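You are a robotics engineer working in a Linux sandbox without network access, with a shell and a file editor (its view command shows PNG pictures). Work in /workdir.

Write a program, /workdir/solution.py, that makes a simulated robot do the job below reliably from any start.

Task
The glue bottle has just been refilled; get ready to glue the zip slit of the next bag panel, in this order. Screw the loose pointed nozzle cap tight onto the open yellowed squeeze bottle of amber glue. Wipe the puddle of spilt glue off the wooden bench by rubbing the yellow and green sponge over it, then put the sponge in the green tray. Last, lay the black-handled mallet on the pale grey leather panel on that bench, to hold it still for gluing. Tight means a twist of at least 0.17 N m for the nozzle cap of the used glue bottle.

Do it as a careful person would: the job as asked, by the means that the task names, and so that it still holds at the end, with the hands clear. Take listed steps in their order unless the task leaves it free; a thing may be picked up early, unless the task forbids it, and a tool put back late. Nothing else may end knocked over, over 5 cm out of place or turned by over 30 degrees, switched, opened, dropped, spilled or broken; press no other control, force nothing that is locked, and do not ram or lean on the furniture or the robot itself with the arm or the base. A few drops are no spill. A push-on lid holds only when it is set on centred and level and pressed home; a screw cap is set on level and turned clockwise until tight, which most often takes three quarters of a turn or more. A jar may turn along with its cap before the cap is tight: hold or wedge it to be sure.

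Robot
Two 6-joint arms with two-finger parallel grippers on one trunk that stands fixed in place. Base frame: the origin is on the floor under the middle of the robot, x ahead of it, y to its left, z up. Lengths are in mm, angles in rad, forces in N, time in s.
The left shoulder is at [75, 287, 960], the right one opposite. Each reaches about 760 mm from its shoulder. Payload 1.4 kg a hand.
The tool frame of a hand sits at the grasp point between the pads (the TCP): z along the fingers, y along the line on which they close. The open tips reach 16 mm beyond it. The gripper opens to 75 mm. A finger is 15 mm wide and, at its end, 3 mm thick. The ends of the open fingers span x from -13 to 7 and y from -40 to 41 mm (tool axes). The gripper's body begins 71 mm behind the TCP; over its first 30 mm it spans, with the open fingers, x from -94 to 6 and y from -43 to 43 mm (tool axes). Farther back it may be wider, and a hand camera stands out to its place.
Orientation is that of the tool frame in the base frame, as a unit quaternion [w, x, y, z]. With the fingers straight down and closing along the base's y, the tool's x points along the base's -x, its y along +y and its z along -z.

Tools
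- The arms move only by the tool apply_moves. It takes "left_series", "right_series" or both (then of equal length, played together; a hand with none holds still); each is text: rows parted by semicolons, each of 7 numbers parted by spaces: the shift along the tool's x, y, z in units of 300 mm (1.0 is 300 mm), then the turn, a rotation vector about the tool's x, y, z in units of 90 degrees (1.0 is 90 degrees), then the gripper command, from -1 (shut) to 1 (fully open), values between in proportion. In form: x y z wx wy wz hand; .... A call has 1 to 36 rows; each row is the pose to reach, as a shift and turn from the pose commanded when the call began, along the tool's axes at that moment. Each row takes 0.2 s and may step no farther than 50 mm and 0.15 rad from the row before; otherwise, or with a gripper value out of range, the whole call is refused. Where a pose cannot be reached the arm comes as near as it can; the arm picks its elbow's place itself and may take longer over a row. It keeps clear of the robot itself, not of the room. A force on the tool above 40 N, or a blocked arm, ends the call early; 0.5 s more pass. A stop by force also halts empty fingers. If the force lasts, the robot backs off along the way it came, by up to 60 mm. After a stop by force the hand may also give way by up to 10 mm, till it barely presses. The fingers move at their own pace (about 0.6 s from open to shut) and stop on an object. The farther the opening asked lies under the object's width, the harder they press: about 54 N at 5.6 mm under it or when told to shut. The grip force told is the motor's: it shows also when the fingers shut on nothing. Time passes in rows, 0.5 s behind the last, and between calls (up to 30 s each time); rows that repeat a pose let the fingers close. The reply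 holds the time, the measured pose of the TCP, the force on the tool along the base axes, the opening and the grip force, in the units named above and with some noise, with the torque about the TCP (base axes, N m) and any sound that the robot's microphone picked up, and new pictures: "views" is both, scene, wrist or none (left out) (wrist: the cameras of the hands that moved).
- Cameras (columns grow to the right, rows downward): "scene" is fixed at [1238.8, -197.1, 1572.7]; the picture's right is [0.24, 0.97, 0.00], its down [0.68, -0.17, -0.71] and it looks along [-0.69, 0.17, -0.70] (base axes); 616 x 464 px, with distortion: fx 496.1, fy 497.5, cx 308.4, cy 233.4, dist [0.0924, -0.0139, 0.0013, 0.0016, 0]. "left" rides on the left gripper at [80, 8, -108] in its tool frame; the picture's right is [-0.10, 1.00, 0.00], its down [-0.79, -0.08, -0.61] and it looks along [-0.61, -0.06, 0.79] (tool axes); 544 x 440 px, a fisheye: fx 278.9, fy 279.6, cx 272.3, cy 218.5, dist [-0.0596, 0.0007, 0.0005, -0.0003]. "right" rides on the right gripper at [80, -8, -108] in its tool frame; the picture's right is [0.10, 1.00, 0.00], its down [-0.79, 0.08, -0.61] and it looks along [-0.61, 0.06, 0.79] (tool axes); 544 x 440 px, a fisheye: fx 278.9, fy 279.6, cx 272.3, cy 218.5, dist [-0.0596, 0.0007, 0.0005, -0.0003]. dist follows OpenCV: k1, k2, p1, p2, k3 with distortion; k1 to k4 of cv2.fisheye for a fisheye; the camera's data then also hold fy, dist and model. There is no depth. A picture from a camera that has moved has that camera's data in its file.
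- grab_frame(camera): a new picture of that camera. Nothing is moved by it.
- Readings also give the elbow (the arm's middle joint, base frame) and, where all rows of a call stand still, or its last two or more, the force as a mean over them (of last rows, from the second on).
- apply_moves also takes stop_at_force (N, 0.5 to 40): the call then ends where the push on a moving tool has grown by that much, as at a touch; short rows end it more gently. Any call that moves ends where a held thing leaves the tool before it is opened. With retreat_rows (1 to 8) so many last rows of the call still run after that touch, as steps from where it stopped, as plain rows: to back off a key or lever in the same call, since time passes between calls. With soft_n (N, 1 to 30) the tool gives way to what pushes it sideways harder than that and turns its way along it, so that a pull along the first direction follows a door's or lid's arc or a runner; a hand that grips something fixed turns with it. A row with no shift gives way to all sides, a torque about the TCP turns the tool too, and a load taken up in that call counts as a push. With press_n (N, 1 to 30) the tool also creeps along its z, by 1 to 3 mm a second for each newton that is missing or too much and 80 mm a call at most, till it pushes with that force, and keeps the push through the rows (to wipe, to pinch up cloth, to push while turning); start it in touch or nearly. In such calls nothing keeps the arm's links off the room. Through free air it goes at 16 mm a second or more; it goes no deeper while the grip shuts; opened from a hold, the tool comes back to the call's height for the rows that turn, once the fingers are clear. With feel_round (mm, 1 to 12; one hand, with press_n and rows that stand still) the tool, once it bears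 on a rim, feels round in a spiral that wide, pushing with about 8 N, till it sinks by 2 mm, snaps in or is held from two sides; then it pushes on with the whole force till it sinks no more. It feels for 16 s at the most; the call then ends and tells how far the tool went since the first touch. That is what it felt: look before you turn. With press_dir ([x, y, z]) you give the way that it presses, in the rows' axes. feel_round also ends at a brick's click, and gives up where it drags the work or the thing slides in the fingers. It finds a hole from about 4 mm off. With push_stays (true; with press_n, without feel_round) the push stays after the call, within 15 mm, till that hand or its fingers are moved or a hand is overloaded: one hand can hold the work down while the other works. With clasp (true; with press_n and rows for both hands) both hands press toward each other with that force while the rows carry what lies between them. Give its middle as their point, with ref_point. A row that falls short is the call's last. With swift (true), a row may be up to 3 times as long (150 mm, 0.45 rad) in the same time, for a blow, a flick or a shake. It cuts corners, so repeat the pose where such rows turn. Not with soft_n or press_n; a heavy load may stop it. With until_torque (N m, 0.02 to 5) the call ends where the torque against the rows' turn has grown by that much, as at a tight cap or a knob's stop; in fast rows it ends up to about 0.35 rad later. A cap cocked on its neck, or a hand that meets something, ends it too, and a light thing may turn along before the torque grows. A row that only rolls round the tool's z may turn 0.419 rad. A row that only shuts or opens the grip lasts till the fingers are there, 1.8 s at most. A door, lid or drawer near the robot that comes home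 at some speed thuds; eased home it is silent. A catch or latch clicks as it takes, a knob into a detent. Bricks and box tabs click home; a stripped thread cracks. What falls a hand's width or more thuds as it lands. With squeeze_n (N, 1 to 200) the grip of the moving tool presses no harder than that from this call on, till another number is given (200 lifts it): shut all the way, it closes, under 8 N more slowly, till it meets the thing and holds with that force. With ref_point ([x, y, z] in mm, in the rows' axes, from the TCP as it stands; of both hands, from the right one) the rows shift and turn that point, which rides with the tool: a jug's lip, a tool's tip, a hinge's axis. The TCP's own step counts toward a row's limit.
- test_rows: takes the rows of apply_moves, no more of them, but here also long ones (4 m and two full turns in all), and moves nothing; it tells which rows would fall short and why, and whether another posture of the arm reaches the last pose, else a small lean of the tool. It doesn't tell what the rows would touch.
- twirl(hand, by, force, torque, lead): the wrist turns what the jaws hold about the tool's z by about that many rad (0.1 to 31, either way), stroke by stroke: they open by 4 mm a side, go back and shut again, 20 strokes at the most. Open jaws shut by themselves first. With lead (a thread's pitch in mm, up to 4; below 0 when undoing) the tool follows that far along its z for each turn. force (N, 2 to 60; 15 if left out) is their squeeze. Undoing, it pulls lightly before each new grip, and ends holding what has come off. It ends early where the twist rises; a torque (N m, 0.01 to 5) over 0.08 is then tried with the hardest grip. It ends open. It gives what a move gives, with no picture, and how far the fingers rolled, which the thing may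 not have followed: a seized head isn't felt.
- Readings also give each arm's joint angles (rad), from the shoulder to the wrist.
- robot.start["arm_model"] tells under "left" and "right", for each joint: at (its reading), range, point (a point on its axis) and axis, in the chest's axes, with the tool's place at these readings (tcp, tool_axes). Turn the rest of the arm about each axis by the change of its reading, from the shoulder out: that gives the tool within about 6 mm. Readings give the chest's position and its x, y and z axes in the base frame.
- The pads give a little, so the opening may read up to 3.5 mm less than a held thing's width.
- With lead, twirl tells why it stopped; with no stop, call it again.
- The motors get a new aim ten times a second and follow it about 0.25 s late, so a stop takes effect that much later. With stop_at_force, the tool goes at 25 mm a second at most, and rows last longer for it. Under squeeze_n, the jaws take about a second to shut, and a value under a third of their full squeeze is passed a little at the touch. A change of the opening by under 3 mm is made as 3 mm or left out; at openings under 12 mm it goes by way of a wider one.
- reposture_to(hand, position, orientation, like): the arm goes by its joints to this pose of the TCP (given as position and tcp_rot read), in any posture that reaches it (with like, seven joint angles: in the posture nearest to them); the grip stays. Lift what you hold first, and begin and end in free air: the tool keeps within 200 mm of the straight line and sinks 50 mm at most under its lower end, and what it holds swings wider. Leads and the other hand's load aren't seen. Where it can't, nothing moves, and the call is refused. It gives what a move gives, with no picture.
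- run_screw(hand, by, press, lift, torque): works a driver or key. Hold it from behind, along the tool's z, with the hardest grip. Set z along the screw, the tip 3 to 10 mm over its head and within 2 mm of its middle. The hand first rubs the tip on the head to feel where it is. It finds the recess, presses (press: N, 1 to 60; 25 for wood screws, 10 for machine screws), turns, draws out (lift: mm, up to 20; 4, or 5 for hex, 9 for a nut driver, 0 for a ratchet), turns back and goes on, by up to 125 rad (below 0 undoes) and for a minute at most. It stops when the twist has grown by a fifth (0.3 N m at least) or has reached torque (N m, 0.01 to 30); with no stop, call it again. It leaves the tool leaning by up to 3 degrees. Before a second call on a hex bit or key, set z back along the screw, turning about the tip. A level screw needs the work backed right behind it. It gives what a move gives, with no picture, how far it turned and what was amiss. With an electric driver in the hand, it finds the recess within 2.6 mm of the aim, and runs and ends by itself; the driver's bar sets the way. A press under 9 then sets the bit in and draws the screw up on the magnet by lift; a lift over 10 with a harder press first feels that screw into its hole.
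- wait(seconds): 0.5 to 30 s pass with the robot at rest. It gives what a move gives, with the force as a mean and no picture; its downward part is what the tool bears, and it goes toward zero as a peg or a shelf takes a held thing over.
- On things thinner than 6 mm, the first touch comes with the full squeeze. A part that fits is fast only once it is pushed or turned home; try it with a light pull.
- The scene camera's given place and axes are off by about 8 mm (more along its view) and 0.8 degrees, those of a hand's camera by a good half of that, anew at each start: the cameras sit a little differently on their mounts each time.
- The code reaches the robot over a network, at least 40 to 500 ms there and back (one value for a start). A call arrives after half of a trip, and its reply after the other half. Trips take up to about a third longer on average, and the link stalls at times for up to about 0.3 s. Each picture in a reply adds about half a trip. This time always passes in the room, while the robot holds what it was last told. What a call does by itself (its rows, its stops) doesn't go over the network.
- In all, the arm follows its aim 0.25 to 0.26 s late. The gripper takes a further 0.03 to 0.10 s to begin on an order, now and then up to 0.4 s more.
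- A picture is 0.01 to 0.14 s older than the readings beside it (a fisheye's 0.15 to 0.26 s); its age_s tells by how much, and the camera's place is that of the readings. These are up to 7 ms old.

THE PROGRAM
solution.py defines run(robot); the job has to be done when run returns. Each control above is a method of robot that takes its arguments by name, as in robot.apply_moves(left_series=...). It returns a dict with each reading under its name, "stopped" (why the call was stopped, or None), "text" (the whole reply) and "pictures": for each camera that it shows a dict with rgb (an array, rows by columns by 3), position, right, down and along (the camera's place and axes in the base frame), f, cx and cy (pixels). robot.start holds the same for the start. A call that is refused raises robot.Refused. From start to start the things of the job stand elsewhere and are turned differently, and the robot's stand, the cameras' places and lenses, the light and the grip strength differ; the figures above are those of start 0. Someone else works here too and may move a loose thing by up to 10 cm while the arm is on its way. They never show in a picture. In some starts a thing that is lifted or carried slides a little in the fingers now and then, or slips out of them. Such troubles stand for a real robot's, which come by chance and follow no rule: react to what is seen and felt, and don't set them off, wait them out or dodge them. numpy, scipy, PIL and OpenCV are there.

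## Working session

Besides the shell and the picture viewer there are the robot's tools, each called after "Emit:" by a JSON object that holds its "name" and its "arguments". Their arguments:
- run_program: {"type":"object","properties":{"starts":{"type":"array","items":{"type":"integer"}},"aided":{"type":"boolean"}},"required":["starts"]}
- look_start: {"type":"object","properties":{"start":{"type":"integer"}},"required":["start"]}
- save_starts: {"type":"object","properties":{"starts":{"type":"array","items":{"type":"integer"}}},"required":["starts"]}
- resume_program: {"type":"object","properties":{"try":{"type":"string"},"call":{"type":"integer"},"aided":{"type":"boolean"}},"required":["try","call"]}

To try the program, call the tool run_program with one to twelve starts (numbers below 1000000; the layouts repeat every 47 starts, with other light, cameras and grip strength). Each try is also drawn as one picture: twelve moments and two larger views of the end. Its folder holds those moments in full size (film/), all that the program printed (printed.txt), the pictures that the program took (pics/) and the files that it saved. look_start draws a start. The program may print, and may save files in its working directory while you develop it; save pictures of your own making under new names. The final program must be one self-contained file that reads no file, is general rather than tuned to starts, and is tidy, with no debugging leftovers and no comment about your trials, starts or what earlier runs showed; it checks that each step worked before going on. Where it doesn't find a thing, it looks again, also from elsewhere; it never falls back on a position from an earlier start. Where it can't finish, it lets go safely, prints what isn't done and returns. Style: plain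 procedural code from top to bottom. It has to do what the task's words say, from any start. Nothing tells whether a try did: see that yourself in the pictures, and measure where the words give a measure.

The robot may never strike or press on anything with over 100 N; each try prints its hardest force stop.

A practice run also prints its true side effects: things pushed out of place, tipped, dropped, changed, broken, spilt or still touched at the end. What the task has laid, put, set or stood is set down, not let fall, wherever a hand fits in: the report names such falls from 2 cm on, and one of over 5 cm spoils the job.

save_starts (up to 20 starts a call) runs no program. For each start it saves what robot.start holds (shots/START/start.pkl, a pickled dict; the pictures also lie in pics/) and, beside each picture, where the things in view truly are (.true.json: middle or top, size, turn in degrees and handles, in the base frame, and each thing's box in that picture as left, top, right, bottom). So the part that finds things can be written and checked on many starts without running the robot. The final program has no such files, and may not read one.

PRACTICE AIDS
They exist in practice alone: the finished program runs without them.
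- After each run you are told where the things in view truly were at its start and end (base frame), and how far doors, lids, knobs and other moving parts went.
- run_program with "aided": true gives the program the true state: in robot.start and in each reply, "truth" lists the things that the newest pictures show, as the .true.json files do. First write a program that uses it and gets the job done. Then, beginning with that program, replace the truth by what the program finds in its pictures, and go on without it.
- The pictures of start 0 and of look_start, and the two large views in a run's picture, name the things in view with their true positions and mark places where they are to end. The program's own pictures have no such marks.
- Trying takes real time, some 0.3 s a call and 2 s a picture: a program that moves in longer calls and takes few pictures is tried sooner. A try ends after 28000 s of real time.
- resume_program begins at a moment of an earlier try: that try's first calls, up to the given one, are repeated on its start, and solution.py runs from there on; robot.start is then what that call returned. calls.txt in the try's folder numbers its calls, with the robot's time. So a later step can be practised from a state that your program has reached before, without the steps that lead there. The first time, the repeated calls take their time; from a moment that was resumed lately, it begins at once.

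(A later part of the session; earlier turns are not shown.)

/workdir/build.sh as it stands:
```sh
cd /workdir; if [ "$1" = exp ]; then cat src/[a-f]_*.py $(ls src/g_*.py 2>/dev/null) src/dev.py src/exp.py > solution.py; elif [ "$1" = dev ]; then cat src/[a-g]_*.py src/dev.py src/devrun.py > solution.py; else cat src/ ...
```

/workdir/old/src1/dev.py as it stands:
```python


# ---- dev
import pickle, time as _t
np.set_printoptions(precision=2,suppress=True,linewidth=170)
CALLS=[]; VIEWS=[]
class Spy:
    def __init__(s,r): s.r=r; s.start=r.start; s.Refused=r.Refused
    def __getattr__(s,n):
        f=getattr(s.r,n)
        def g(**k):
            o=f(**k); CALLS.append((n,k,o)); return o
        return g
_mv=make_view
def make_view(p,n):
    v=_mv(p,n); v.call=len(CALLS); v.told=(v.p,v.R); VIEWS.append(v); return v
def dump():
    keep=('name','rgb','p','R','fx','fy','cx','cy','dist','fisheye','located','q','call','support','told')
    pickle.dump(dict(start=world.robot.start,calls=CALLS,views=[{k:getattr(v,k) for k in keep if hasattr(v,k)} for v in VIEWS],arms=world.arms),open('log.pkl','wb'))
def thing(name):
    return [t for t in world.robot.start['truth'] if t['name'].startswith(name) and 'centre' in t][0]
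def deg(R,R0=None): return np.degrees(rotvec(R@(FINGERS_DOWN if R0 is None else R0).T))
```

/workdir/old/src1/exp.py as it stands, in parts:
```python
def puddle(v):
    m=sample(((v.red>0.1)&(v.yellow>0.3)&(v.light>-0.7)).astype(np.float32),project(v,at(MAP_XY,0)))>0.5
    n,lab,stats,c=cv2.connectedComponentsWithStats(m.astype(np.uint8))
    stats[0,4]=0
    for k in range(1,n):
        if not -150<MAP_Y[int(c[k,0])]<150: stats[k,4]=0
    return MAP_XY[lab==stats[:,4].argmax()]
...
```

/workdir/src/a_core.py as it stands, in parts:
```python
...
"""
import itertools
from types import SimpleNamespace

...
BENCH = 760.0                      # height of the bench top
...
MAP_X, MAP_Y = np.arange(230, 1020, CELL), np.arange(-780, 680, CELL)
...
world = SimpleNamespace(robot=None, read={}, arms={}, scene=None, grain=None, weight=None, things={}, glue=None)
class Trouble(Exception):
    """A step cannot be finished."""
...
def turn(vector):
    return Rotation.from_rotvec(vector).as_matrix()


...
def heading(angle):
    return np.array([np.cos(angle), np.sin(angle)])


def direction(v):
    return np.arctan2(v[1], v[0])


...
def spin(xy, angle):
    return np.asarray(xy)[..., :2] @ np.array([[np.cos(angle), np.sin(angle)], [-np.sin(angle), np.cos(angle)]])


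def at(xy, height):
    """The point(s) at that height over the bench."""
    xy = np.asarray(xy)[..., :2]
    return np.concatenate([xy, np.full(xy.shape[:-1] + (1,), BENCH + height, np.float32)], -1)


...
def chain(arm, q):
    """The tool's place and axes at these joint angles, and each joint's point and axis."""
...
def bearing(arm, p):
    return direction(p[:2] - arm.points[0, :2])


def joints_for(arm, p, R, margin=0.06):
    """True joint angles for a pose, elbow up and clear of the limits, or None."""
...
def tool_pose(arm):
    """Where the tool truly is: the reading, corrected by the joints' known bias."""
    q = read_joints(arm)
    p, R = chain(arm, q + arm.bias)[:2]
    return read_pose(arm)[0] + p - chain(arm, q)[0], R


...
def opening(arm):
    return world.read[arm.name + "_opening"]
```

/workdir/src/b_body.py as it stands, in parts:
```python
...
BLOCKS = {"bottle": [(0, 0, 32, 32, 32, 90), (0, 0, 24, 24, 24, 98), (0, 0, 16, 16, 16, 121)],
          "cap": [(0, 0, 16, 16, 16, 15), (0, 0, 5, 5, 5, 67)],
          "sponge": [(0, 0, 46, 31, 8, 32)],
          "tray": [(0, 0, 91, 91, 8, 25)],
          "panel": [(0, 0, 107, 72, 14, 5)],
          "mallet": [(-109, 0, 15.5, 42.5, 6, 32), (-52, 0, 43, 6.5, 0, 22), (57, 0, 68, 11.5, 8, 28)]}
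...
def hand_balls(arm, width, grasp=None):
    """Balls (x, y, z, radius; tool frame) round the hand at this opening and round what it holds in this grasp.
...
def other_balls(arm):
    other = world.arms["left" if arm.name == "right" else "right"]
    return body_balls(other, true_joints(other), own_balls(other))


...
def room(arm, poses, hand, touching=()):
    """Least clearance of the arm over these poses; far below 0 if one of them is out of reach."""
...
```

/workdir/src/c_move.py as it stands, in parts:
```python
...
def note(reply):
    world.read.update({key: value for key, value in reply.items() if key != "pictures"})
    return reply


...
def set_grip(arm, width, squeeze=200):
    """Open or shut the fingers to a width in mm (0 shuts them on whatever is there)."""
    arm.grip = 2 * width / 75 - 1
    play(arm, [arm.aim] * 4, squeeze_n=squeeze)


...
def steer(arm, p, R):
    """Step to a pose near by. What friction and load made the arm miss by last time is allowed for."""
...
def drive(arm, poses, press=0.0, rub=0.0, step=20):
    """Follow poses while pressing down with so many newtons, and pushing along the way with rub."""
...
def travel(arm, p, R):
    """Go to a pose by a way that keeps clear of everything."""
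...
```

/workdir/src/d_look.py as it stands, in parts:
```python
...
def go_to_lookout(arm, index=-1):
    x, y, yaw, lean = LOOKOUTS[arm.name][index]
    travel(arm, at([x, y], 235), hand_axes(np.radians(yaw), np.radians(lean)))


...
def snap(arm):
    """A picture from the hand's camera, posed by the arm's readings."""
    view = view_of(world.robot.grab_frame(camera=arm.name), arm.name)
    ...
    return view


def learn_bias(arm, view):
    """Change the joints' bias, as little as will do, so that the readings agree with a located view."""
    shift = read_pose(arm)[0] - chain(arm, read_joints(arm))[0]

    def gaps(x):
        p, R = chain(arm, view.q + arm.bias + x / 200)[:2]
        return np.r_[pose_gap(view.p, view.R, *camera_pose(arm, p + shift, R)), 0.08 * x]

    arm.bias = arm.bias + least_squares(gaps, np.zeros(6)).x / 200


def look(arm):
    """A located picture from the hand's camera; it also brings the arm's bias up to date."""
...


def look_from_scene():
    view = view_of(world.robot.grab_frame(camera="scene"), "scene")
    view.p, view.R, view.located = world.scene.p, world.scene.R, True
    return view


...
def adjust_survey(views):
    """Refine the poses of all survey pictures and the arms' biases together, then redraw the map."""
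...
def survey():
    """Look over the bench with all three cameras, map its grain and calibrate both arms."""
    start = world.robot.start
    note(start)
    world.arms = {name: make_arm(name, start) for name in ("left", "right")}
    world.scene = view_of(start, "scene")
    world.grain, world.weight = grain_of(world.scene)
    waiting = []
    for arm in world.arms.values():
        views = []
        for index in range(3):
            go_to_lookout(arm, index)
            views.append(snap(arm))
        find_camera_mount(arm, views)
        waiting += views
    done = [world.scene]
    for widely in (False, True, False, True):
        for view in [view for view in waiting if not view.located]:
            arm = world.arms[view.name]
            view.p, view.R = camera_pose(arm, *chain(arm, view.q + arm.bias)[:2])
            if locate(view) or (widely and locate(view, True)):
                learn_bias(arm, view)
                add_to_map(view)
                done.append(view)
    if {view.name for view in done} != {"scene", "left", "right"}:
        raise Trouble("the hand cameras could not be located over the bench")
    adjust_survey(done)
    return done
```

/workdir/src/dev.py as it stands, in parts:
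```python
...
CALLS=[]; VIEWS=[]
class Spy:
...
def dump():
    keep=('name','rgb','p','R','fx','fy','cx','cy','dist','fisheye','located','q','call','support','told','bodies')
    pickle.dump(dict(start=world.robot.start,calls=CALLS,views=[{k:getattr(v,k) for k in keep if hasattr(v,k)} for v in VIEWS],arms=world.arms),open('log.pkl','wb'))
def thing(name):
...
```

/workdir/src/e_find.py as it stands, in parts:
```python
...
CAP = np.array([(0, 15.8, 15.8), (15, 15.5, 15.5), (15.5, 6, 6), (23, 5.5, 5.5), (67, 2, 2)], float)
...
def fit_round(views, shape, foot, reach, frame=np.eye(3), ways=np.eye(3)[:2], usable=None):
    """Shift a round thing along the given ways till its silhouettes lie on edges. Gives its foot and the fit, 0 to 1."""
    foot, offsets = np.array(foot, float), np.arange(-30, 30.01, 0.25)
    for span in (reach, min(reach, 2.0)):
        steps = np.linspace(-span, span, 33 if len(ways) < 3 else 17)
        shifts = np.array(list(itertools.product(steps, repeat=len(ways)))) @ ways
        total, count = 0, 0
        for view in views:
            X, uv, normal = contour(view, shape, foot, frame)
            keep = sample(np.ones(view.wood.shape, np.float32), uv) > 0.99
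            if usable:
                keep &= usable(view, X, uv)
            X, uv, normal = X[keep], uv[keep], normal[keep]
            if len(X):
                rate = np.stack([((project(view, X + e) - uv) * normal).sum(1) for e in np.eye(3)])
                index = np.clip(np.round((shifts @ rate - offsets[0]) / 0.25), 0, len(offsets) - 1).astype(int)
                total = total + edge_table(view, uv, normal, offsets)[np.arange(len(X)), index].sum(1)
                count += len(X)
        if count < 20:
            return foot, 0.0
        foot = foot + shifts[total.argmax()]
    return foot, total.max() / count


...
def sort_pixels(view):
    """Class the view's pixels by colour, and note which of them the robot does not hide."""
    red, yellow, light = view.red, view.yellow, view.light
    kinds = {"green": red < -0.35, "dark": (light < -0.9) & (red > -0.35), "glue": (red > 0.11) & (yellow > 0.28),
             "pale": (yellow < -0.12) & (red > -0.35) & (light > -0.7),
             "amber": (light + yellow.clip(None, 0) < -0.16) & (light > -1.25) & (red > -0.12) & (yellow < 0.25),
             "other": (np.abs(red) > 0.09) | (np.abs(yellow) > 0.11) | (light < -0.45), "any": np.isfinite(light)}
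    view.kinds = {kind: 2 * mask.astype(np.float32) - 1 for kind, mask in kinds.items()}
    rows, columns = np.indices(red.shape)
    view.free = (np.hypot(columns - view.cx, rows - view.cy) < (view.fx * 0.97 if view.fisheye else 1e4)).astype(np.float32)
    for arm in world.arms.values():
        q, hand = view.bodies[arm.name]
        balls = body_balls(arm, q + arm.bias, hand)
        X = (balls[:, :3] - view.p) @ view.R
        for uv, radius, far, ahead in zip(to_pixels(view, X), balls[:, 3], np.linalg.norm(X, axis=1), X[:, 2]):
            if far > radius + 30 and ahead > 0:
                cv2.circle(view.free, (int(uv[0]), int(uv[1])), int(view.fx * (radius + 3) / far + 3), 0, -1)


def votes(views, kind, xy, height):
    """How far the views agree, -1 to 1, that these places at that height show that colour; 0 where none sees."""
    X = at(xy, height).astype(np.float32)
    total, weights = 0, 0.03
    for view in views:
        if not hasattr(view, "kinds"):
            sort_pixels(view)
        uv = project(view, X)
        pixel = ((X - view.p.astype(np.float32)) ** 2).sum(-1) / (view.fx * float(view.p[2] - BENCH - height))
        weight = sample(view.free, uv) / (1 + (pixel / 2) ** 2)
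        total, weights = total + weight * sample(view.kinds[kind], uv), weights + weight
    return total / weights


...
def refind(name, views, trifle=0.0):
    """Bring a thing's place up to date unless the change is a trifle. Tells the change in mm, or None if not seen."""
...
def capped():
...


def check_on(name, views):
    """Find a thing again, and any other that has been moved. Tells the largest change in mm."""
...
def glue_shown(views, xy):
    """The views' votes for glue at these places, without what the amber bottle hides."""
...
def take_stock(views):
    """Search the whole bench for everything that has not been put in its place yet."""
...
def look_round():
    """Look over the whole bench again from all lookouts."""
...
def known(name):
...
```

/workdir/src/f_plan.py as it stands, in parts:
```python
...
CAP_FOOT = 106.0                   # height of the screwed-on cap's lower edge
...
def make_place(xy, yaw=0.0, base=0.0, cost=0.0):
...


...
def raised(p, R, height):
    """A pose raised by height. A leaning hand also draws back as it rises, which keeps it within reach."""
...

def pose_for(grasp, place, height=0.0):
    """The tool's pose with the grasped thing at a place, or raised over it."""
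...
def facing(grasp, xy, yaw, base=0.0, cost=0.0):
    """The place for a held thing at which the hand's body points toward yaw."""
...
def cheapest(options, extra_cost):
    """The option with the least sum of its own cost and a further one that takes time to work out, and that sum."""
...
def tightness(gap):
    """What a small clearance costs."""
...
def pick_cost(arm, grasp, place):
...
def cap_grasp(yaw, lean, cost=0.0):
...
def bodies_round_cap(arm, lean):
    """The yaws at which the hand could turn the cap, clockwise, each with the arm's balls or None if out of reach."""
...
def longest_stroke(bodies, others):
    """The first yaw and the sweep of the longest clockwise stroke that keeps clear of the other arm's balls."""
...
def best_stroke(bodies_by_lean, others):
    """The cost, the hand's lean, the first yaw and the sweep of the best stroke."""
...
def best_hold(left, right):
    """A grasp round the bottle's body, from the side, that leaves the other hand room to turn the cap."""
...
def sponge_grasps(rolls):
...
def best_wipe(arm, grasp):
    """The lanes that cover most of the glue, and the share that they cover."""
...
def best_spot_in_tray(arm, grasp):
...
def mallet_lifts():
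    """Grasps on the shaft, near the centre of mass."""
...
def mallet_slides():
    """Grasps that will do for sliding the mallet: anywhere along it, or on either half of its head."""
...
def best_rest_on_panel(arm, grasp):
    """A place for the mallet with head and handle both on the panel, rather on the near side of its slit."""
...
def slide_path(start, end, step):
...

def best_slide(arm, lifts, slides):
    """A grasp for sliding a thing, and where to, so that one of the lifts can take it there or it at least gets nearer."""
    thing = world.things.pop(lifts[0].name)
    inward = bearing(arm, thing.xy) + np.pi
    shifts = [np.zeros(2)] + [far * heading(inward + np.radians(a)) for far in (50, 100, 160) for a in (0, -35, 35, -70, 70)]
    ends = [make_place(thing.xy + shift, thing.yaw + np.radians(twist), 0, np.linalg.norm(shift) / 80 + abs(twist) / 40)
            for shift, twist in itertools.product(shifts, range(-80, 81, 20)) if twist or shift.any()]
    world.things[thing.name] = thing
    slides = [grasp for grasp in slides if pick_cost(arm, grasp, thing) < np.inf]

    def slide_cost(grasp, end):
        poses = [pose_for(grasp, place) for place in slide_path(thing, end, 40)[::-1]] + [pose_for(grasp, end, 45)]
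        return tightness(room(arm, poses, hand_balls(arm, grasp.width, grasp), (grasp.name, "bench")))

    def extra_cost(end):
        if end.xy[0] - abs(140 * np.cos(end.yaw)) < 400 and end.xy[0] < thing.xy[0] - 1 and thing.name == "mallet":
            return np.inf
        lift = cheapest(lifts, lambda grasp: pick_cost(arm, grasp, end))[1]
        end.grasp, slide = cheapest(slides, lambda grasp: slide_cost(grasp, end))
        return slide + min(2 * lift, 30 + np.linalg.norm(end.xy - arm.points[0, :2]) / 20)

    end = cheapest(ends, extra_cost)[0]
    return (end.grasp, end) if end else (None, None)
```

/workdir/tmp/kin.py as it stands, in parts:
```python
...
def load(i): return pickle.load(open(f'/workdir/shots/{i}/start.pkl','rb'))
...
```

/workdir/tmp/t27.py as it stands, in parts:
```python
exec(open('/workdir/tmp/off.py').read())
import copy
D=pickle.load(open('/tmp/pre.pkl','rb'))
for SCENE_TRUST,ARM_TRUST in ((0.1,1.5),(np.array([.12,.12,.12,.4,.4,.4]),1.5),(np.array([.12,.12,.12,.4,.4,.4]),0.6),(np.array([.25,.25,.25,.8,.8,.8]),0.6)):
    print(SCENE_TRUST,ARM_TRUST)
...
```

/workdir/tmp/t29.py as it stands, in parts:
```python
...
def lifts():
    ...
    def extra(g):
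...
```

```bash
cd /workdir && python - <<'EOF'
s=open('src/f_plan.py').read()
i=s.index('def best_slide(')
s=s[:i]+'''def well_on_bench(name, place):
    front_edge = MAP_X[np.argmax((world.weight > 0).mean(1) > 0.25)]
    return min(place.xy[0] + spin(block[:2], place.yaw)[0] - max(block[2:4]) for block in BLOCKS[name]) > front_edge + 10


def best_slide(arm, lifts, slides):
    """A grasp for sliding a thing, and where to, so that one of the lifts can take it there or it at least gets nearer."""
    thing = known(lifts[0].name)
    slides = [grasp for grasp in slides if pick_cost(arm, grasp, thing) < np.inf]
    inward = bearing(arm, thing.xy) + np.pi
    shifts = [np.zeros(2)] + [far * heading(inward + np.radians(a)) for far in (50, 100, 160) for a in (0, -35, 35, -70, 70)]
    ends = [make_place(thing.xy + shift, thing.yaw + np.radians(twist), 0, np.linalg.norm(shift) / 80 + abs(twist) / 40)
            for shift, twist in itertools.product(shifts, range(-80, 81, 20)) if twist or shift.any()]

    def slide_cost(grasp, end):
        poses = [pose_for(grasp, place) for place in slide_path(thing, end, 40)[::-1]] + [pose_for(grasp, end, 45)]
        return tightness(room(arm, poses, hand_balls(arm, grasp.width, grasp), (grasp.name, "bench")))

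    def extra_cost(end):
        lift = cheapest(lifts, lambda grasp: pick_cost(arm, grasp, end))[1]
        end.grasp, slide = cheapest(slides, lambda grasp: slide_cost(grasp, end))
        return slide + min(2 * lift, 30 + np.linalg.norm(end.xy - arm.points[0, :2]) / 20)

    del world.things[thing.name]
    end = cheapest([end for end in ends if well_on_bench(thing.name, end)], extra_cost)[0]
    world.things[thing.name] = thing
    return end
'''
open('src/f_plan.py','w').write(s)
EOF
cat > src/g_steps.py <<'EOF'


# ---------------------------------------------------------------- taking and putting

# The squeeze in N for each thing, and the least and most opening in mm that tell it is properly held.
GRIPS = {"cap": (60, 27.5, 34), "bottle": (20, 50, 68), "sponge": (15, 22, 62), "mallet": (200, 9, 34)}
MALLET_WEIGHT = 4.0


def look_for(arm, name):
    """Look with the hand's camera and the scene's for a thing. Tells how much has changed round the hand, in mm."""
    view = look(arm)
    return check_on(name, [view, look_from_scene()] if view.located else [view])


def lower(arm, grasp, place, heights):
    """Steer down over a place. Tells by how many mm the tool ends too high."""
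    for height in heights:
        steer(arm, *pose_for(grasp, place, height))
        above = tool_pose(arm)[0][2] - pose_for(grasp, place, height)[0][2]
        if above > 12:
            break
    return tool_pose(arm)[0][2] - pose_for(grasp, place)[0][2]


def rise(arm, height=70):
    """Draw the hand straight up out of where it is, as far as the arm reaches."""
    poses = [raised(*tool_pose(arm), h) for h in (8, 20, 32, 45, 70) if h <= height]
    poses = list(itertools.takewhile(lambda pose: joints_for(arm, *pose, 0.02) is not None, poses))
    if poses:
        drive(arm, poses)


def holds(arm):
    return GRIPS[arm.load.name][1] <= opening(arm) <= GRIPS[arm.load.name][2]


def shut_on(arm, grasp):
    """Close the fingers on a thing, which from then on counts as part of the hand."""
    set_grip(arm, 0, GRIPS[grasp.name][0])
    arm.load, arm.source = grasp, world.things.pop(grasp.name)
    if not holds(arm):
        let_go(arm, arm.source)
        raise Trouble(f"the fingers did not close properly on the {grasp.name}")


def take(arm, name, choose):
    """Grasp a thing as choose() says, looking again on the way down in case it has been moved."""
    for _ in range(4):
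        thing, grasp = known(name), choose()
        if not grasp:
            raise Trouble(f"the {arm.name} hand has no way to grasp the {name}")
        set_grip(arm, grasp.width)
        travel(arm, *pose_for(grasp, thing, 70))
        if look_for(arm, name) > 25 or pick_cost(arm, grasp, thing) == np.inf:
            continue
        lower(arm, grasp, thing, (55, 42))
        if look_for(arm, name) > 15:
            rise(arm, 32)
            continue
        if lower(arm, grasp, thing, (30, 20, 10, 4, 0, 0)) > 4:
            raise Trouble(f"the fingers met something on the way down to the {name}")
        return shut_on(arm, grasp)
    raise Trouble(f"the {name} does not stay where it was seen")


def held_place(arm):
    """Where the held thing is, going by the tool's pose."""
    p, R = tool_pose(arm)
    Z = R @ arm.load.R.T
    foot = p - Z @ arm.load.p
    return make_place(foot[:2], direction(Z[:, 0]), foot[2] - BENCH)


def let_go(arm, place):
    """Open the fingers on a thing that stands at a place."""
    grasp, arm.load, arm.burden = arm.load, None, 0.0
    world.things[grasp.name] = SimpleNamespace(name=grasp.name, xy=place.xy, yaw=place.yaw, base=place.base)
    set_grip(arm, grasp.width)


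def check_hold(arm):
    if not holds(arm):
        raise Trouble(f"the {arm.load.name} has slipped in the fingers")


def set_down(arm, place):
    """Lower the held thing from over a place till it rests there, let go and draw back."""
    lower(arm, arm.load, place, (45, 20, 10, 4))
    arm.burden = 0.0
    drive(arm, [pose_for(arm.load, place)], press=2)
    now = held_place(arm)
    let_go(arm, make_place(now.xy, now.yaw, place.base))
    rise(arm)


def carry_over(arm, onto, choose):
    """Bring the held thing over the place that choose() gives on another thing, which may get moved meanwhile."""
    for _ in range(4):
        place = choose()
        if not place:
            raise Trouble(f"the {arm.load.name} cannot be brought to the {onto}")
        travel(arm, *pose_for(arm.load, place, 70))
        check_hold(arm)
        if look_for(arm, onto) < 15:
            return choose() or place
    raise Trouble(f"the {onto} does not stay where it was seen")


def slide_nearer(arm, lifts, slides):
    """Slide a thing over the bench to where it is easier to lift."""
    name, plan = lifts[0].name, SimpleNamespace(end=None)

    def choose():
        plan.end = best_slide(arm, lifts, slides)
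        return plan.end and plan.end.grasp

    take(arm, name, choose)
    drive(arm, [pose_for(arm.load, place) for place in slide_path(arm.source, plan.end, 12)], step=12)
    steer(arm, *pose_for(arm.load, plan.end))
    now = held_place(arm)
    let_go(arm, make_place(now.xy, now.yaw))
    rise(arm)
    look_for(arm, name)


def pick_up(arm, lifts, slides):
    """Take a thing by the best of the lifts, after sliding it nearer if none is good where it lies."""
    name = lifts[0].name

    def best():
        return cheapest(lifts, lambda grasp: pick_cost(arm, grasp, known(name)))

    for _ in range(3):
        if best()[1] < lifts[0].cost + 4:
            break
        slide_nearer(arm, lifts, slides)
    take(arm, name, lambda: best()[0])


def usable(grasps, later_cost):
    """The grasps that can go on to do what is needed, with the cost of that added, best first."""
    for grasp in grasps:
        grasp.cost += later_cost(grasp)
    grasps = sorted((grasp for grasp in grasps if grasp.cost < np.inf), key=lambda grasp: grasp.cost)
    if not grasps:
        raise Trouble("no grasp reaches the place where the thing is needed")
    return [grasp for grasp in grasps if grasp.cost < grasps[0].cost + 5]


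# ---------------------------------------------------------------- the cap

def cap_in_hand(arm, view):
    """Where a view from the hand shows the held cap's foot, in the tool's frame, and how well it fits."""
    p, R = view.p - view.R @ arm.lens_R.T @ arm.lens_p, view.R @ arm.lens_R.T
    frame = R @ arm.load.R.T
    foot, fit = fit_round([view], CAP, p - frame @ arm.load.p, 6, frame, frame.T[:2])
    return (foot - p) @ R, fit


def cap_on_bottle(views):
    """The foot of the cap that the views show on the bottle's neck, or None."""
    foot, fit = fit_round(views, CAP, at(known("bottle").xy, CAP_FOOT + 3), 8, ways=np.eye(3), usable=unhidden)
    return foot if fit > 0.5 else None


def set_cap_on():
    """Put the cap on the bottle's neck and give it a first turn."""
    arm = world.arms["right"]
    if capped():
        return
    bodies = {lean: bodies_round_cap(arm, lean) for lean in (14, 24, 32)}
    cost, lean, _, _ = best_stroke(bodies, other_balls(arm))
    if cost == np.inf:
        raise Trouble("the bottle is out of reach")
    toward = np.degrees(bearing(arm, known("cap").xy))
    grasps = [cap_grasp(toward + skew, lean, abs(skew) / 40) for skew in range(-105, 106, 15)]
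    take(arm, "cap", lambda: cheapest(grasps, lambda grasp: pick_cost(arm, grasp, known("cap")))[0])
    grasp = arm.load
    gripped = cap_in_hand(arm, snap(arm))[0]
    grasp.p = -grasp.R @ gripped
    rise(arm)
    for _ in range(4):
        first, sweep = longest_stroke(bodies_round_cap(arm, lean), other_balls(arm))
        if sweep < 0.3:
            raise Trouble("the bottle is out of reach")
        travel(arm, *pose_for(grasp, facing(grasp, known("bottle").xy, first, CAP_FOOT), 44))
        check_hold(arm)
        if look_for(arm, "bottle") < 15:
            break
    lower(arm, grasp, facing(grasp, known("bottle").xy, first, CAP_FOOT), (34, 28))
    view = look(arm)
    foot, fit = cap_in_hand(arm, view)
    if np.linalg.norm(foot - gripped) > 2 or (refind("bottle", [view]) or 0) > 8:
        raise Trouble("the cap has slid in the fingers, or the bottle has moved")
    neck = facing(grasp, known("bottle").xy, first, CAP_FOOT)
    seat = lower(arm, grasp, neck, (24, 20, 16, 13, 10, 7, 4, 2))
    if seat > 9:
        rise(arm, 20)
        raise Trouble("the cap did not go over the neck")
    turns = [make_place(neck.xy, neck.yaw - angle, CAP_FOOT + seat) for angle in np.arange(0, min(sweep, 3.3), 0.1)]
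    drive(arm, [pose_for(grasp, turns[0])], press=12)
    drive(arm, [pose_for(grasp, place) for place in turns[1:]], press=12)
    drive(arm, [pose_for(grasp, turns[-1], -1)])
    let_go(arm, make_place(neck.xy, 0, CAP_FOOT))
    rise(arm, 45)
    foot = cap_on_bottle([look(arm), look_from_scene()])
    if foot is None:
        del world.things["cap"]
        raise Trouble("the cap is not on the bottle")


def read_twist(arm):
    """The torque against a clockwise turn, as the motors tell it."""
    return note(world.robot.wait(seconds=0.5))[arm.name + "_torque"][2]


def tighten_cap():
    """Hold the bottle with the left hand and turn the cap, stroke by stroke, till it resists well over 0.17 N m."""
    left, arm = world.arms["left"], world.arms["right"]
    set_cap_on()
    go_to_lookout(arm)
    take(left, "bottle", lambda: best_hold(left, arm))
    bottle = world.things["bottle"] = left.source
    left.load = None
    cost, lean, first, sweep = best_stroke({lean: bodies_round_cap(arm, lean) for lean in (0, 8, 15, 32)}, other_balls(arm))
    if cost == np.inf:
        raise Trouble("there is no room to turn the cap")
    grasp, sweep = cap_grasp(0, lean), min(sweep, 1.7)

    def pose(angle, height=0.0):
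        return pose_for(grasp, make_place(world.things["cap"].xy, first - angle, CAP_FOOT), height)

    set_grip(arm, grasp.width)
    travel(arm, *pose(0, 34))
    foot = cap_on_bottle([look(arm), look_from_scene()])
    if foot is None:
        del world.things["cap"]
        raise Trouble("the cap is not on the bottle")
    bottle.xy = world.things["cap"].xy = foot[:2]
    lower(arm, grasp, make_place(foot[:2], first, CAP_FOOT), (24, 14, 6, 0, 0))
    idle = []
    for angle in np.linspace(0, sweep, 5)[1:]:
        drive(arm, [pose(a) for a in np.linspace(angle - sweep / 4, angle, 4)[1:]])
        idle.append(read_twist(arm))
    angle, turned, twist = sweep, 0.0, 0.0
    while twist < 0.25:
        if angle > sweep - 0.04:
            if turned > 4 * np.pi:
                raise Trouble("the cap turns without getting tight")
            drive(arm, [pose(angle)])
            set_grip(arm, 42)
            drive(arm, [pose(a) for a in np.linspace(angle, 0, int(angle / 0.12) + 2)[1:]])
            steer(arm, *pose(0))
            set_grip(arm, 0, GRIPS["cap"][0])
            if not GRIPS["cap"][1] <= opening(arm) <= GRIPS["cap"][2]:
                raise Trouble("the fingers did not close properly on the cap")
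            angle = 0.0
        step = min(0.14 if twist < 0.08 else 0.05, sweep - angle)
        drive(arm, [pose(angle + step / 2), pose(angle + step)], press=5)
        angle, turned = angle + step, turned + step
        idle.append(read_twist(arm))
        twist = idle[-1] - np.median(idle)
    drive(arm, [tool_pose(arm)])
    set_grip(arm, grasp.width)
    rise(arm, 32)
    set_grip(left, 75)
    foot = cap_on_bottle([look(arm), look_from_scene()])
    go_to_lookout(arm)
    rise(left)
    go_to_lookout(left, 0)
    if foot is None or foot[2] > BENCH + CAP_FOOT + 4:
        raise Trouble("the cap does not sit fully down on the bottle")


# ---------------------------------------------------------------- the spill and the sponge

def hold_sponge(arm, later_cost):
    if not arm.load:
        known("sponge")
        pick_up(arm, usable(sponge_grasps([0]), later_cost), sponge_grasps((0, -12, 12, -24, 24)))
        rise(arm)
        check_hold(arm)


def rub(arm, lanes):
    """Press the sponge on the bench and rub it to and fro along each lane."""
    grasp = arm.load
    start = lanes[0][len(lanes[0]) // 2]
    travel(arm, *pose_for(grasp, start, 70))
    check_hold(arm)
    lower(arm, grasp, start, (45, 20, 8, 0))
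    for lane in lanes:
        middle = len(lane) // 2
        for stretch in (lane[middle::-1], lane, lane[:middle - 1:-1]):
            drive(arm, [pose_for(grasp, place) for place in stretch], press=4, rub=2)
            p, R = pose_for(grasp, stretch[-1])
            for _ in range(2):
                if np.linalg.norm((tool_pose(arm)[0] - p)[:2]) > 4:
                    steer(arm, np.r_[p[:2], tool_pose(arm)[0][2]], R)
    rise(arm)


def glue_left(arm):
    """The places of the puddle that still show glue, seen with the sponge drawn out of the way."""
    go_to_lookout(arm, 0)
    view = look(arm)
    shown = glue_shown([view] * view.located + [look_from_scene()], world.puddle)
    left = world.puddle[shown > 0.1]
    return left[(cdist(left, left) < 4.5).sum(1) > 4]


def wipe_spill():
    """Rub the sponge over the glue till the cameras show none."""
    arm = world.arms["left"]
    if world.glue is None:
        raise Trouble("the puddle has not been found")
    if not hasattr(world, "puddle"):
        world.puddle = world.glue
    shares = {}

    def later_cost(grasp):
        lean = round(grasp.R[2, 2], 2)
        if lean not in shares:
            shares[lean] = best_wipe(arm, grasp)[1]
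        return 40 * (1 - shares[lean]) + best_spot_in_tray(arm, grasp)[1]

    for _ in range(4):
        if not len(world.glue):
            return
        hold_sponge(arm, later_cost)
        lanes = best_wipe(arm, arm.load)[0]
        if not lanes:
            break
        rub(arm, lanes)
        world.glue = glue_left(arm)
    if len(world.glue) > 0.02 * len(world.puddle):
        raise Trouble("some glue is still on the bench")


def store_sponge():
    """Set the sponge down in the middle of the tray."""
    arm = world.arms["left"]
    hold_sponge(arm, lambda grasp: best_spot_in_tray(arm, grasp)[1])
    set_down(arm, carry_over(arm, "tray", lambda: best_spot_in_tray(arm, arm.load)[0]))
    look(arm), look_from_scene()
    go_to_lookout(arm)


# ---------------------------------------------------------------- the mallet

def lay_mallet():
    """Lay the mallet along the panel."""
    arm = world.arms["right"]
    known("mallet")
    pick_up(arm, usable(mallet_lifts(), lambda grasp: best_rest_on_panel(arm, grasp)[1]), mallet_slides())
    arm.burden = MALLET_WEIGHT
    rise(arm)
    check_hold(arm)
    set_down(arm, carry_over(arm, "panel", lambda: best_rest_on_panel(arm, arm.load)[0]))
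    look(arm), look_from_scene()
    go_to_lookout(arm, 1)
    look(arm), look_from_scene()
    go_to_lookout(arm)


# ---------------------------------------------------------------- the job

def free_hands():
    """Put back what the hands still hold, open them and draw them clear."""
    for arm in reversed(world.arms.values()):
        if arm.load and opening(arm) < 5:
            arm.load, arm.burden = None, 0.0
        if arm.load:
            rise(arm, 20)
            travel(arm, *pose_for(arm.load, arm.source, 70))
            set_down(arm, arm.source)
        else:
            set_grip(arm, min(75, max(46, opening(arm) + 16)))
            rise(arm, 45)
        go_to_lookout(arm)


def attempt(step):
    """Do a step. If it goes wrong, free the hands, look where everything is now and begin it again."""
    for tries_left in range(4, -1, -1):
        try:
            return step()
        except (Trouble, world.robot.Refused) as trouble:
            print(f"{trouble}; " + ("trying again" if tries_left else "giving up"))
            free_hands()
            if not tries_left:
                raise
            look_round()


def run(robot):
    world.robot = robot
    steps = [(tighten_cap, "screwing the cap tight"), (wipe_spill, "wiping up the glue"),
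             (store_sponge, "putting the sponge in the tray"), (lay_mallet, "laying the mallet on the panel")]
    try:
        take_stock(survey())
        while steps:
            attempt(steps[0][0])
            steps.pop(0)
        print("Done: cap tight, spill wiped, sponge in the tray, mallet on the panel.")
    except (Trouble, robot.Refused) as trouble:
        print(f"Stopped because {trouble}. Not done: {', '.join(text for _, text in steps)}.")
EOF
cat > src/devrun.py <<'EOF'
import traceback, functools
NAMES=dict(bottle='used',cap='nozz',sponge='spon',tray='tray',panel='top pan',mallet='two')
TRUTH={}
def tru(n):
    for r in [world.robot.start]+[c[2] for c in CALLS][::-1][:0]: pass
    for r in [c[2] for c in CALLS[::-1]]+[world.robot.start]:
        for t in r.get('truth',[]):
            if t['name'].startswith(NAMES[n]) and 'centre' in t: return '%s y%s t%s'%([int(c) for c in t['centre']],t.get('yaw'),t.get('tilt'))
    return ''
def say(*a): print('[%d]'%len(CALLS),*a,flush=True)
def fmt(x):
    if isinstance(x,SimpleNamespace):
        if hasattr(x,'bias'): return x.name
        if hasattr(x,'width'): return 'G(%s p%s z%s c%.1f)'%(x.name,x.p.round(0),x.R[:,2].round(2),x.cost)
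        if hasattr(x,'xy'): return 'P(%s %.0f b%.0f%s)'%(x.xy.round(1),np.degrees(x.yaw),x.base,' s%.2f f%.2f v%.2f'%(x.score,x.fit,x.seen) if hasattr(x,'score') else '')
        return 'view(%s,%s)'%(x.name,x.located)
    if isinstance(x,(list,tuple)): return '['+', '.join(fmt(y) for y in x[:5])+']'
    if isinstance(x,np.ndarray): return str(x.round(1)) if x.size<7 else 'arr%d'%len(x)
    if isinstance(x,float): return '%.2f'%x
    if callable(x) or isinstance(x,dict): return '.'
    return str(x)
def spy(name,extra=None,args=True):
    f=globals()[name]
    def g(*a,**k):
        t=_t.process_time(); r=f(*a,**k); t=_t.process_time()-t
        say(name,' '.join(fmt(x) for x in a) if args else '','->',fmt(r),extra(*a) if extra else '','%.1fs'%t if t>1.5 else ''); return r
    globals()[name]=g
def armstate(arm,*a):
    p,R=tool_pose(arm); r=world.read; n=arm.name
    return 'tcp%s op%s F%s'%((p-[0,0,760]).round(1),r[n+'_opening'],r[n+'_wrist_force'])
_find=find; LOOKS_LOG=[]
def find(name,views,middle,half):
    r=_find(name,views,middle,half); LOOKS_LOG.append((len(CALLS),name,[v.call for v in views],np.array(middle),half,r and dict(vars(r)))); return r
def check_extra(name,views):
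    l=[x for x in LOOKS_LOG if x[0]==len(CALLS)]
    return ' '.join('%s:%s'%(x[1][:3],'-' if x[5] is None else '%.2f/%.2f'%(x[5]['score'],x[5]['fit'])) for x in l)+' now '+fmt(world.things[name])+' true '+tru(name)
spy('check_on',check_extra); spy('lower',lambda arm,g,*a:armstate(arm)+' '+tru(g.name)); spy('shut_on',lambda arm,g:armstate(arm)+' '+tru(g.name))
spy('take_stock',lambda v:' '.join(n+fmt(t)+' true '+tru(n)+'\n' for n,t in world.things.items())+fmt(world.glue),False)
for n in ('cap_in_hand','cap_on_bottle','best_hold','best_slide','glue_left','usable','refind'):
    if n!='refind': spy(n,(lambda *a:tru('cap')) if n.startswith('cap') else None,False)
spy('read_twist',lambda arm:'yaw %.0f '%np.degrees(direction(-tool_pose(arm)[1][:,0]))+armstate(arm)+tru('cap')+tru('bottle'),False)
spy('let_go',lambda arm,p:armstate(arm)); spy('rub',armstate,False); spy('check_hold',lambda arm:armstate(arm)+tru(arm.load.name))
_route=route
def route(arm,start,goal,hand):
    r=_route(arm,start,goal,hand); say('route',arm.name,(chain(arm,goal)[0]-[0,0,760]).round(0),'lift %.2f gap %.0f'%(goal[1]-r[0][-2][1] if len(r[0])>1 else 0,r[1])); return r
_run=run
def run(robot):
    t=_t.process_time()
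    try: _run(Spy(robot))
    except Exception: traceback.print_exc(); print(traceback.format_exc())
    finally:
        say('cpu %.0f'%(_t.process_time()-t),'pictures',len(VIEWS),'time',world.read['time_s']); dump()
EOF
sed -i 's/arms=world.arms),open/arms=world.arms,looks=globals().get("LOOKS_LOG"),grain=world.grain,weight=world.weight),open/' src/dev.py
sh build.sh dev && echo ok
```

```text
ok
```

Emit:
{"name": "run_program", "arguments": {"starts": [3], "aided": true}}

```text
start 3: the program ran to its end; ended at 92 s after 50 calls; force stops 0; side effects: sponge was laid on the spill, not wiped over it; picture: runs/021_start3/film.png
truly, at the start (base frame, mm): used glue bottle middle [403.0, -237.0, 819.0], turned 91.0 degrees; sponge middle [451.0, 107.0, 776.0]; tray for finished tags top [515.0, 328.0, 763.0], turned 165.0 degrees; two-faced mallet middle [691.0, -289.0, 772.0], turned 128.0 degrees; top panel of the left pile middle [650.0, -36.0, 763.0], its own corners [[611.0, 78.0, 764.0], [549.0, -103.0, 762.0], [674.0, -146.0, 763.0], [736.0, 36.0, 762.0]], 100% lying open; nozzle cap of the used glue bottle middle [440.0, -360.0, 793.0], turned -90.0 degrees; tray for finished tags middle [515.0, 328.0, 772.0], turned 165.0 degrees
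truly, at the end (base frame, mm): used glue bottle middle [402.0, -237.0, 819.0], turned 89.0 degrees; sponge middle [451.0, 107.0, 776.0]; tray for finished tags top [515.0, 328.0, 763.0], turned 165.0 degrees; two-faced mallet middle [691.0, -289.0, 772.0], turned 128.0 degrees; top panel of the left pile middle [650.0, -36.0, 763.0], its own corners [[611.0, 78.0, 764.0], [549.0, -103.0, 762.0], [674.0, -146.0, 763.0], [736.0, 36.0, 762.0]], 100% lying open; nozzle cap of the used glue bottle middle [402.0, -237.0, 902.0], turned -154.0 degrees; tray for finished tags middle [515.0, 328.0, 772.0], turned 165.0 degrees; pencil middle [730.0, 360.0, 764.0], turned -80.0 degrees
9] [402, -237, 904] y30.0 t0 
[47] let_go right P([ 404.6 -234.3] 0 b106) -> None tcp[ 402.  -227.3  128.6] op46.2 F[0.1, -0.6, -1.7] 
Traceback (most recent call last):
  File "solution.py", line 1620, in run
    try: _run(Spy(robot))
         ~~~~^^^^^^^^^^^^
  File "solution.py", line 1540, in run
    attempt(steps[0][0])
    ~~~~~~~^^^^^^^^^^^^^
  File "solution.py", line 1524, in attempt
    return step()
  File "solution.py", line 1357, in tighten_cap
    set_cap_on()
    ~~~~~~~~~~^^
  File "solution.py", line 1343, in set_cap_on
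    foot = cap_on_bottle([look(arm), look_from_scene()])
  File "solution.py", line 1596, in g
    t=_t.process_time(); r=f(*a,**k); t=_t.process_time()-t
                           ~^^^^^^^^
  File "solution.py", line 1299, in cap_on_bottle
    foot, fit = fit_round(views, CAP, at(known("bottle").xy, CAP_FOOT + 3), 8, ways=np.eye(3), usable=unhidden)
                ~~~~~~~~~^^^^^^^^^^^^^^^^^^^^^^^^^^^^^^^^^^^^^^^^^^^^^^^^^^^^^^^^^^^^^^^^^^^^^^^^^^^^^^^^^^^^^^
  File "solution.py", line 702, in fit_round
    keep &= usable(view, X, uv)
            ~~~~~~^^^^^^^^^^^^^
  File "solution.py", line 812, in unhidden
    return sample(view.free, uv) > 0.5
                  ^^^^^^^^^
AttributeError: 'types.SimpleNamespace' object has no attribute 'free'
Traceback (most recent call last):
  File "solution.py", line 1620, in run
    try: _run(Spy(robot))
         ~~~~^^^^^^^^^^^^
  File "solution.py", line 1540, in run
    attempt(steps[0][0])
    ~~~~~~~^^^^^^^^^^^^^
  File "solution.py", line 1524, in attempt
    return step()
  File "solution.py", line 1357, in tighten_cap
    set_cap_on()
    ~~~~~~~~~~^^
  File "solution.py", line 1343, in set_cap_on
    foot = cap_on_bottle([look(arm), look_from_scene()])
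  File "solution.py", line 1596, in g
    t=_t.process_time(); r=f(*a,**k); t=_t.process_time()-t
                           ~^^^^^^^^
  File "solution.py", line 1299, in cap_on_bottle
    foot, fit = fit_round(views, CAP, at(known("bottle").xy, CAP_FOOT + 3), 8, ways=np.eye(3), usable=unhidden)
                ~~~~~~~~~^^^^^^^^^^^^^^^^^^^^^^^^^^^^^^^^^^^^^^^^^^^^^^^^^^^^^^^^^^^^^^^^^^^^^^^^^^^^^^^^^^^^^^
  File "solution.py", line 702, in fit_round
    keep &= usable(view, X, uv)
            ~~~~~~^^^^^^^^^^^^^
  File "solution.py", line 812, in unhidden
    return sample(view.free, uv) > 0.5
                  ^^^^^^^^^
AttributeError: 'types.SimpleNamespace' object has no attribute 'free'

[50] cpu 16 pictures 19 time 90.6
```

```bash
cd /workdir && cut -c1-260 runs/021_start3/printed.txt | head -40 && python - <<'EOF'
def sub(f,a,b):
    s=open(f).read(); assert s.count(a)==1,(f,a,s.count(a)); open(f,'w').write(s.replace(a,b))
sub('src/e_find.py','''        if not hasattr(view, "kinds"):
            sort_pixels(view)
''','')
sub('src/e_find.py','''    for view in views:
        sort_pixels(view)
        for height''','''    views = copy.deepcopy(views)
    for view in views:
        for height''')
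sub('src/a_core.py','import itertools\n','import copy\nimport itertools\n')
sub('src/d_look.py','''        learn_bias(arm, view)
    return view
''','''        learn_bias(arm, view)
    return sort_pixels(view)
''')
sub('src/d_look.py','''world.scene.p, world.scene.R, True
    return view
''','''world.scene.p, world.scene.R, True
    return sort_pixels(view)
''')
sub('src/d_look.py','''    adjust_survey(done)
    return done
''','''    adjust_survey(done)
    return [sort_pixels(view) for view in done]
''')
sub('src/e_find.py','''int(view.fx * (radius + 3) / far + 3), 0, -1)
''','''int(view.fx * (radius + 3) / far + 3), 0, -1)
    return view
''')
EOF
sh build.sh dev
```

```text
[0] route left [400.  80. 235.] lift 0.00 gap 156
[2] route left [500. 220. 235.] lift 0.00 gap 156
[4] route left [380. 380. 235.] lift 0.00 gap 156
[6] route right [ 400. -100.  235.] lift 0.00 gap 156
[8] route right [ 520. -220.  235.] lift 0.00 gap 156
[10] route right [ 400. -440.  235.] lift 0.00 gap 156
[12] take_stock  -> None bottleP([ 404.8 -234.2] 0 b0 s0.45 f0.73 v0.95) true [403, -237, 819] y91.0 t0
 capP([ 442.3 -357.9] 0 b0 s0.77 f0.68 v0.96) true [440, -360, 793] y-90.0 t0
 spongeP([449.4 112.3] 166 b0 s0.90 f1.00 v0.96) true [451, 107, 776] yNone tNone
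 trayP([508.7 334.7] 76 b0 s0.84 f1.00 v0.97) true [515, 328, 772] y165.0 t0
 panelP([643.3 -26.8] 72 b0 s0.91 f1.00 v0.97) true [650, -36, 763] yNone tNone
 malletP([ 694.2 -284.2] 40 b0 s0.53 f1.00 v0.93) true [691, -289, 772] y128.0 t2
arr1880 3.8s
[13] route right [ 437. -357.   89.] lift 0.00 gap 20
[16] check_on cap [view(right,True), view(scene,True)] -> 1.31 bot:0.44/0.74 cap:0.88/0.75 spo:0.87/1.00 tra:- pan:0.88/1.00 mal:0.73/1.00 now P([ 443.5 -357.4] 0 b0 s0.77 f0.68 v0.96) true [440, -360, 793] y-90.0 t0 1.6s
[18] lower right G(cap p[-5.  1. 19.] z[ 0.24 -0.04 -0.97] c0.0) P([ 443.5 -357.4] 0 b0 s0.77 f0.68 v0.96) [55, 42] -> 40.77 tcp[ 437.  -356.8   60. ] op45.9 F[0.3, 0.0, 1.5] [440, -360, 793] y-90.0 t0 
[20] check_on cap [view(right,True), view(scene,True)] -> 0.18 bot:0.40/0.69 cap:0.86/0.75 spo:0.87/1.00 tra:- pan:0.85/1.00 mal:0.73/1.00 now P([ 443.6 -357.5] 0 b0 s0.77 f0.68 v0.96) true [440, -360, 793] y-90.0 t0 1.8s
[26] lower right G(cap p[-5.  1. 19.] z[ 0.24 -0.04 -0.97] c0.0) P([ 443.6 -357.5] 0 b0 s0.77 f0.68 v0.96) [30, 20, 10, 4, 0] -> -0.42 tcp[ 437.3 -356.8   18.8] op45.9 F[-5.5, 0.6, 2.6] [440, -360, 793] y-90.0 t0 
[27] shut_on right G(cap p[-5.  1. 19.] z[ 0.24 -0.04 -0.97] c0.0) -> None tcp[ 438.8 -356.4   18.7] op30.2 F[-1.5, 1.0, 1.9] [441, -359, 794] y-90.0 t0 
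[28] cap_in_hand  -> [[-2.6  0.3 20.5], 0.62052673] [441, -359, 794] y-90.0 t0 
[29] route right [ 408. -241.  169.] lift 0.07 gap 29
[30] check_hold right -> None tcp[ 406.8 -243.2  170.6] op30.2 F[-1.1, -0.4, 0.1][404, -240, 945] y29.0 t0 
[32] check_on bottle [view(right,True), view(scene,True)] -> 0.38 bot:0.40/0.75 spo:0.87/1.00 tra:0.60/1.00 pan:0.90/1.00 mal:0.76/1.00 now P([ 404.4 -234.2] 0 b0 s0.45 f0.73 v0.95) true [403, -237, 819] y91.0 t0 
[34] lower right G(cap p[-7.  1. 19.] z[ 0.24 -0.04 -0.97] c0.0) P([ 404.4 -234.2] 119 b106) [34, 28] -> 27.22 tcp[ 407.3 -240.7  152.4] op30.2 F[-0.3, 0.7, 0.7] [402, -237, 926] y30.0 t0 
[35] cap_in_hand  -> [[-2.5  0.3 20.4], 0.56505084] [402, -237, 926] y30.0 t0 
[43] lower right G(cap p[-7.  1. 19.] z[ 0.24 -0.04 -0.97] c0.0) P([ 404.6 -234.3] 119 b106) [24, 20, 16, 13, 10] -> 4.38 tcp[ 407.5 -241.6  129.6] op30.2 F[2.0, 1.1, 4.9] [402, -237, 904] y30.0 t0 
[47] let_go right P([ 404.6 -234.3] 0 b106) -> None tcp[ 402.  -227.3  128.6] op46.2 F[0.1, -0.6, -1.7] 
Traceback (most recent call last):
  File "solution.py", line 1620, in run
    try: _run(Spy(robot))
         ~~~~^^^^^^^^^^^^
  File "solution.py", line 1540, in run
    attempt(steps[0][0])
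    ~~~~~~~^^^^^^^^^^^^^
  File "solution.py", line 1524, in attempt
    return step()
  File "solution.py", line 1357, in tighten_cap
    set_cap_on()
    ~~~~~~~~~~^^
  File "solution.py", line 1343, in set_cap_on
```

Emit:
{"name": "run_program", "arguments": {"starts": [3], "aided": true}}

```text
start 3: the program ran to its end; ended at 378 s after 157 calls; force stops 0; side effects: sponge was laid on the spill, not wiped over it; picture: runs/022_start3/film.png
truly, at the start (base frame, mm): used glue bottle middle [403.0, -237.0, 819.0], turned 91.0 degrees; sponge middle [451.0, 107.0, 776.0]; tray for finished tags top [515.0, 328.0, 763.0], turned 165.0 degrees; two-faced mallet middle [691.0, -289.0, 772.0], turned 128.0 degrees; top panel of the left pile middle [650.0, -36.0, 763.0], its own corners [[611.0, 78.0, 764.0], [549.0, -103.0, 762.0], [674.0, -146.0, 763.0], [736.0, 36.0, 762.0]], 100% lying open; nozzle cap of the used glue bottle middle [440.0, -360.0, 793.0], turned -90.0 degrees; tray for finished tags middle [515.0, 328.0, 772.0], turned 165.0 degrees
truly, at the end (base frame, mm): used glue bottle middle [402.0, -238.0, 819.0], turned 89.0 degrees; sponge middle [451.0, 107.0, 776.0]; tray for finished tags top [515.0, 328.0, 763.0], turned 165.0 degrees; two-faced mallet middle [691.0, -289.0, 772.0], turned 128.0 degrees; top panel of the left pile middle [650.0, -36.0, 763.0], its own corners [[611.0, 78.0, 764.0], [549.0, -103.0, 762.0], [674.0, -146.0, 763.0], [736.0, 36.0, 762.0]], 100% lying open; nozzle cap of the used glue bottle middle [402.0, -238.0, 902.0], turned -153.0 degrees; tray for finished tags middle [515.0, 328.0, 772.0], turned 165.0 degrees; pencil middle [730.0, 360.0, 764.0], turned -80.0 degrees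; glue brush middle [485.0, -776.0, 765.0], turned -87.0 degrees
[400.  80. 235.] lift 0.00 gap 156
[111] route left [500. 220. 235.] lift 0.00 gap 156
[113] route left [380. 380. 235.] lift 0.00 gap 156
[115] route right [ 400. -100.  235.] lift 0.00 gap 49
[117] route right [ 520. -220.  235.] lift 0.00 gap 85
[119] route right [ 400. -440.  235.] lift 0.00 gap 100
[122] take_stock  -> None bottleP([ 404.  -235.3] 0 b0 s0.44 f0.68 v0.95) true [402, -238, 819] y89.0 t0
 spongeP([450.1 111.6] 166 b0 s0.89 f1.00 v0.96) true [451, 107, 776] yNone tNone
 trayP([509.9 334. ] 76 b0 s0.82 f1.00 v0.97) true [515, 328, 772] y165.0 t0
 panelP([643.6 -28.2] 71 b0 s0.90 f1.00 v0.97) true [650, -36, 763] yNone tNone
 malletP([ 693.8 -285.6] 40 b0 s0.53 f1.00 v0.93) true [691, -289, 772] y128.0 t2
 capP([ 404.  -235.3] 0 b106) true [402, -238, 902] y-153.0 t0
arr1881 3.9s
[122] route right [ 400. -440.  235.] lift 0.00 gap 156
[123] best_hold  -> G(bottle p[-7. 11. 83.] z[ 0.53 -0.82 -0.21] c0.0)  
[124] route left [ 371. -183.  153.] lift 0.00 gap 38
the bottle is not where it was; trying again
[129] route right [ 400. -440.  235.] lift 0.00 gap 156
[132] route left [380. 380. 235.] lift 0.00 gap 70
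[133] route left [400.  80. 235.] lift 0.00 gap 156
[135] route left [500. 220. 235.] lift 0.00 gap 156
[137] route left [380. 380. 235.] lift 0.00 gap 156
[139] route right [ 400. -100.  235.] lift 0.00 gap 49
[141] route right [ 520. -220.  235.] lift 0.00 gap 85
[143] route right [ 400. -440.  235.] lift 0.00 gap 100
[146] take_stock  -> None bottleP([ 403.8 -235.4] 0 b0 s0.44 f0.68 v0.95) true [402, -238, 819] y89.0 t0
 spongeP([450.  111.6] 166 b0 s0.89 f1.00 v0.96) true [451, 107, 776] yNone tNone
 trayP([509.8 334. ] 76 b0 s0.82 f1.00 v0.97) true [515, 328, 772] y165.0 t0
 panelP([643.6 -28.2] 71 b0 s0.90 f1.00 v0.97) true [650, -36, 763] yNone tNone
 malletP([ 693.7 -285.5] 40 b0 s0.53 f1.00 v0.93) true [691, -289, 772] y128.0 t2
 capP([ 403.8 -235.4] 0 b106) true [402, -238, 902] y-153.0 t0
arr1881 4.1s
[146] route right [ 400. -440.  235.] lift 0.00 gap 156
[147] best_hold  -> G(bottle p[-7. 11. 83.] z[ 0.53 -0.82 -0.21] c0.0)  
[148] route left [ 371. -184.  153.] lift 0.00 gap 38
the bottle is not where it was; giving up
[153] route right [ 400. -440.  235.] lift 0.00 gap 156
[156] route left [380. 380. 235.] lift 0.00 gap 72
Stopped because the bottle is not where it was. Not done: screwing the cap tight, wiping up the glue, putting the sponge in the tray, laying the mallet on the panel.
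[157] cpu 64 pictures 57 time 377.6
```

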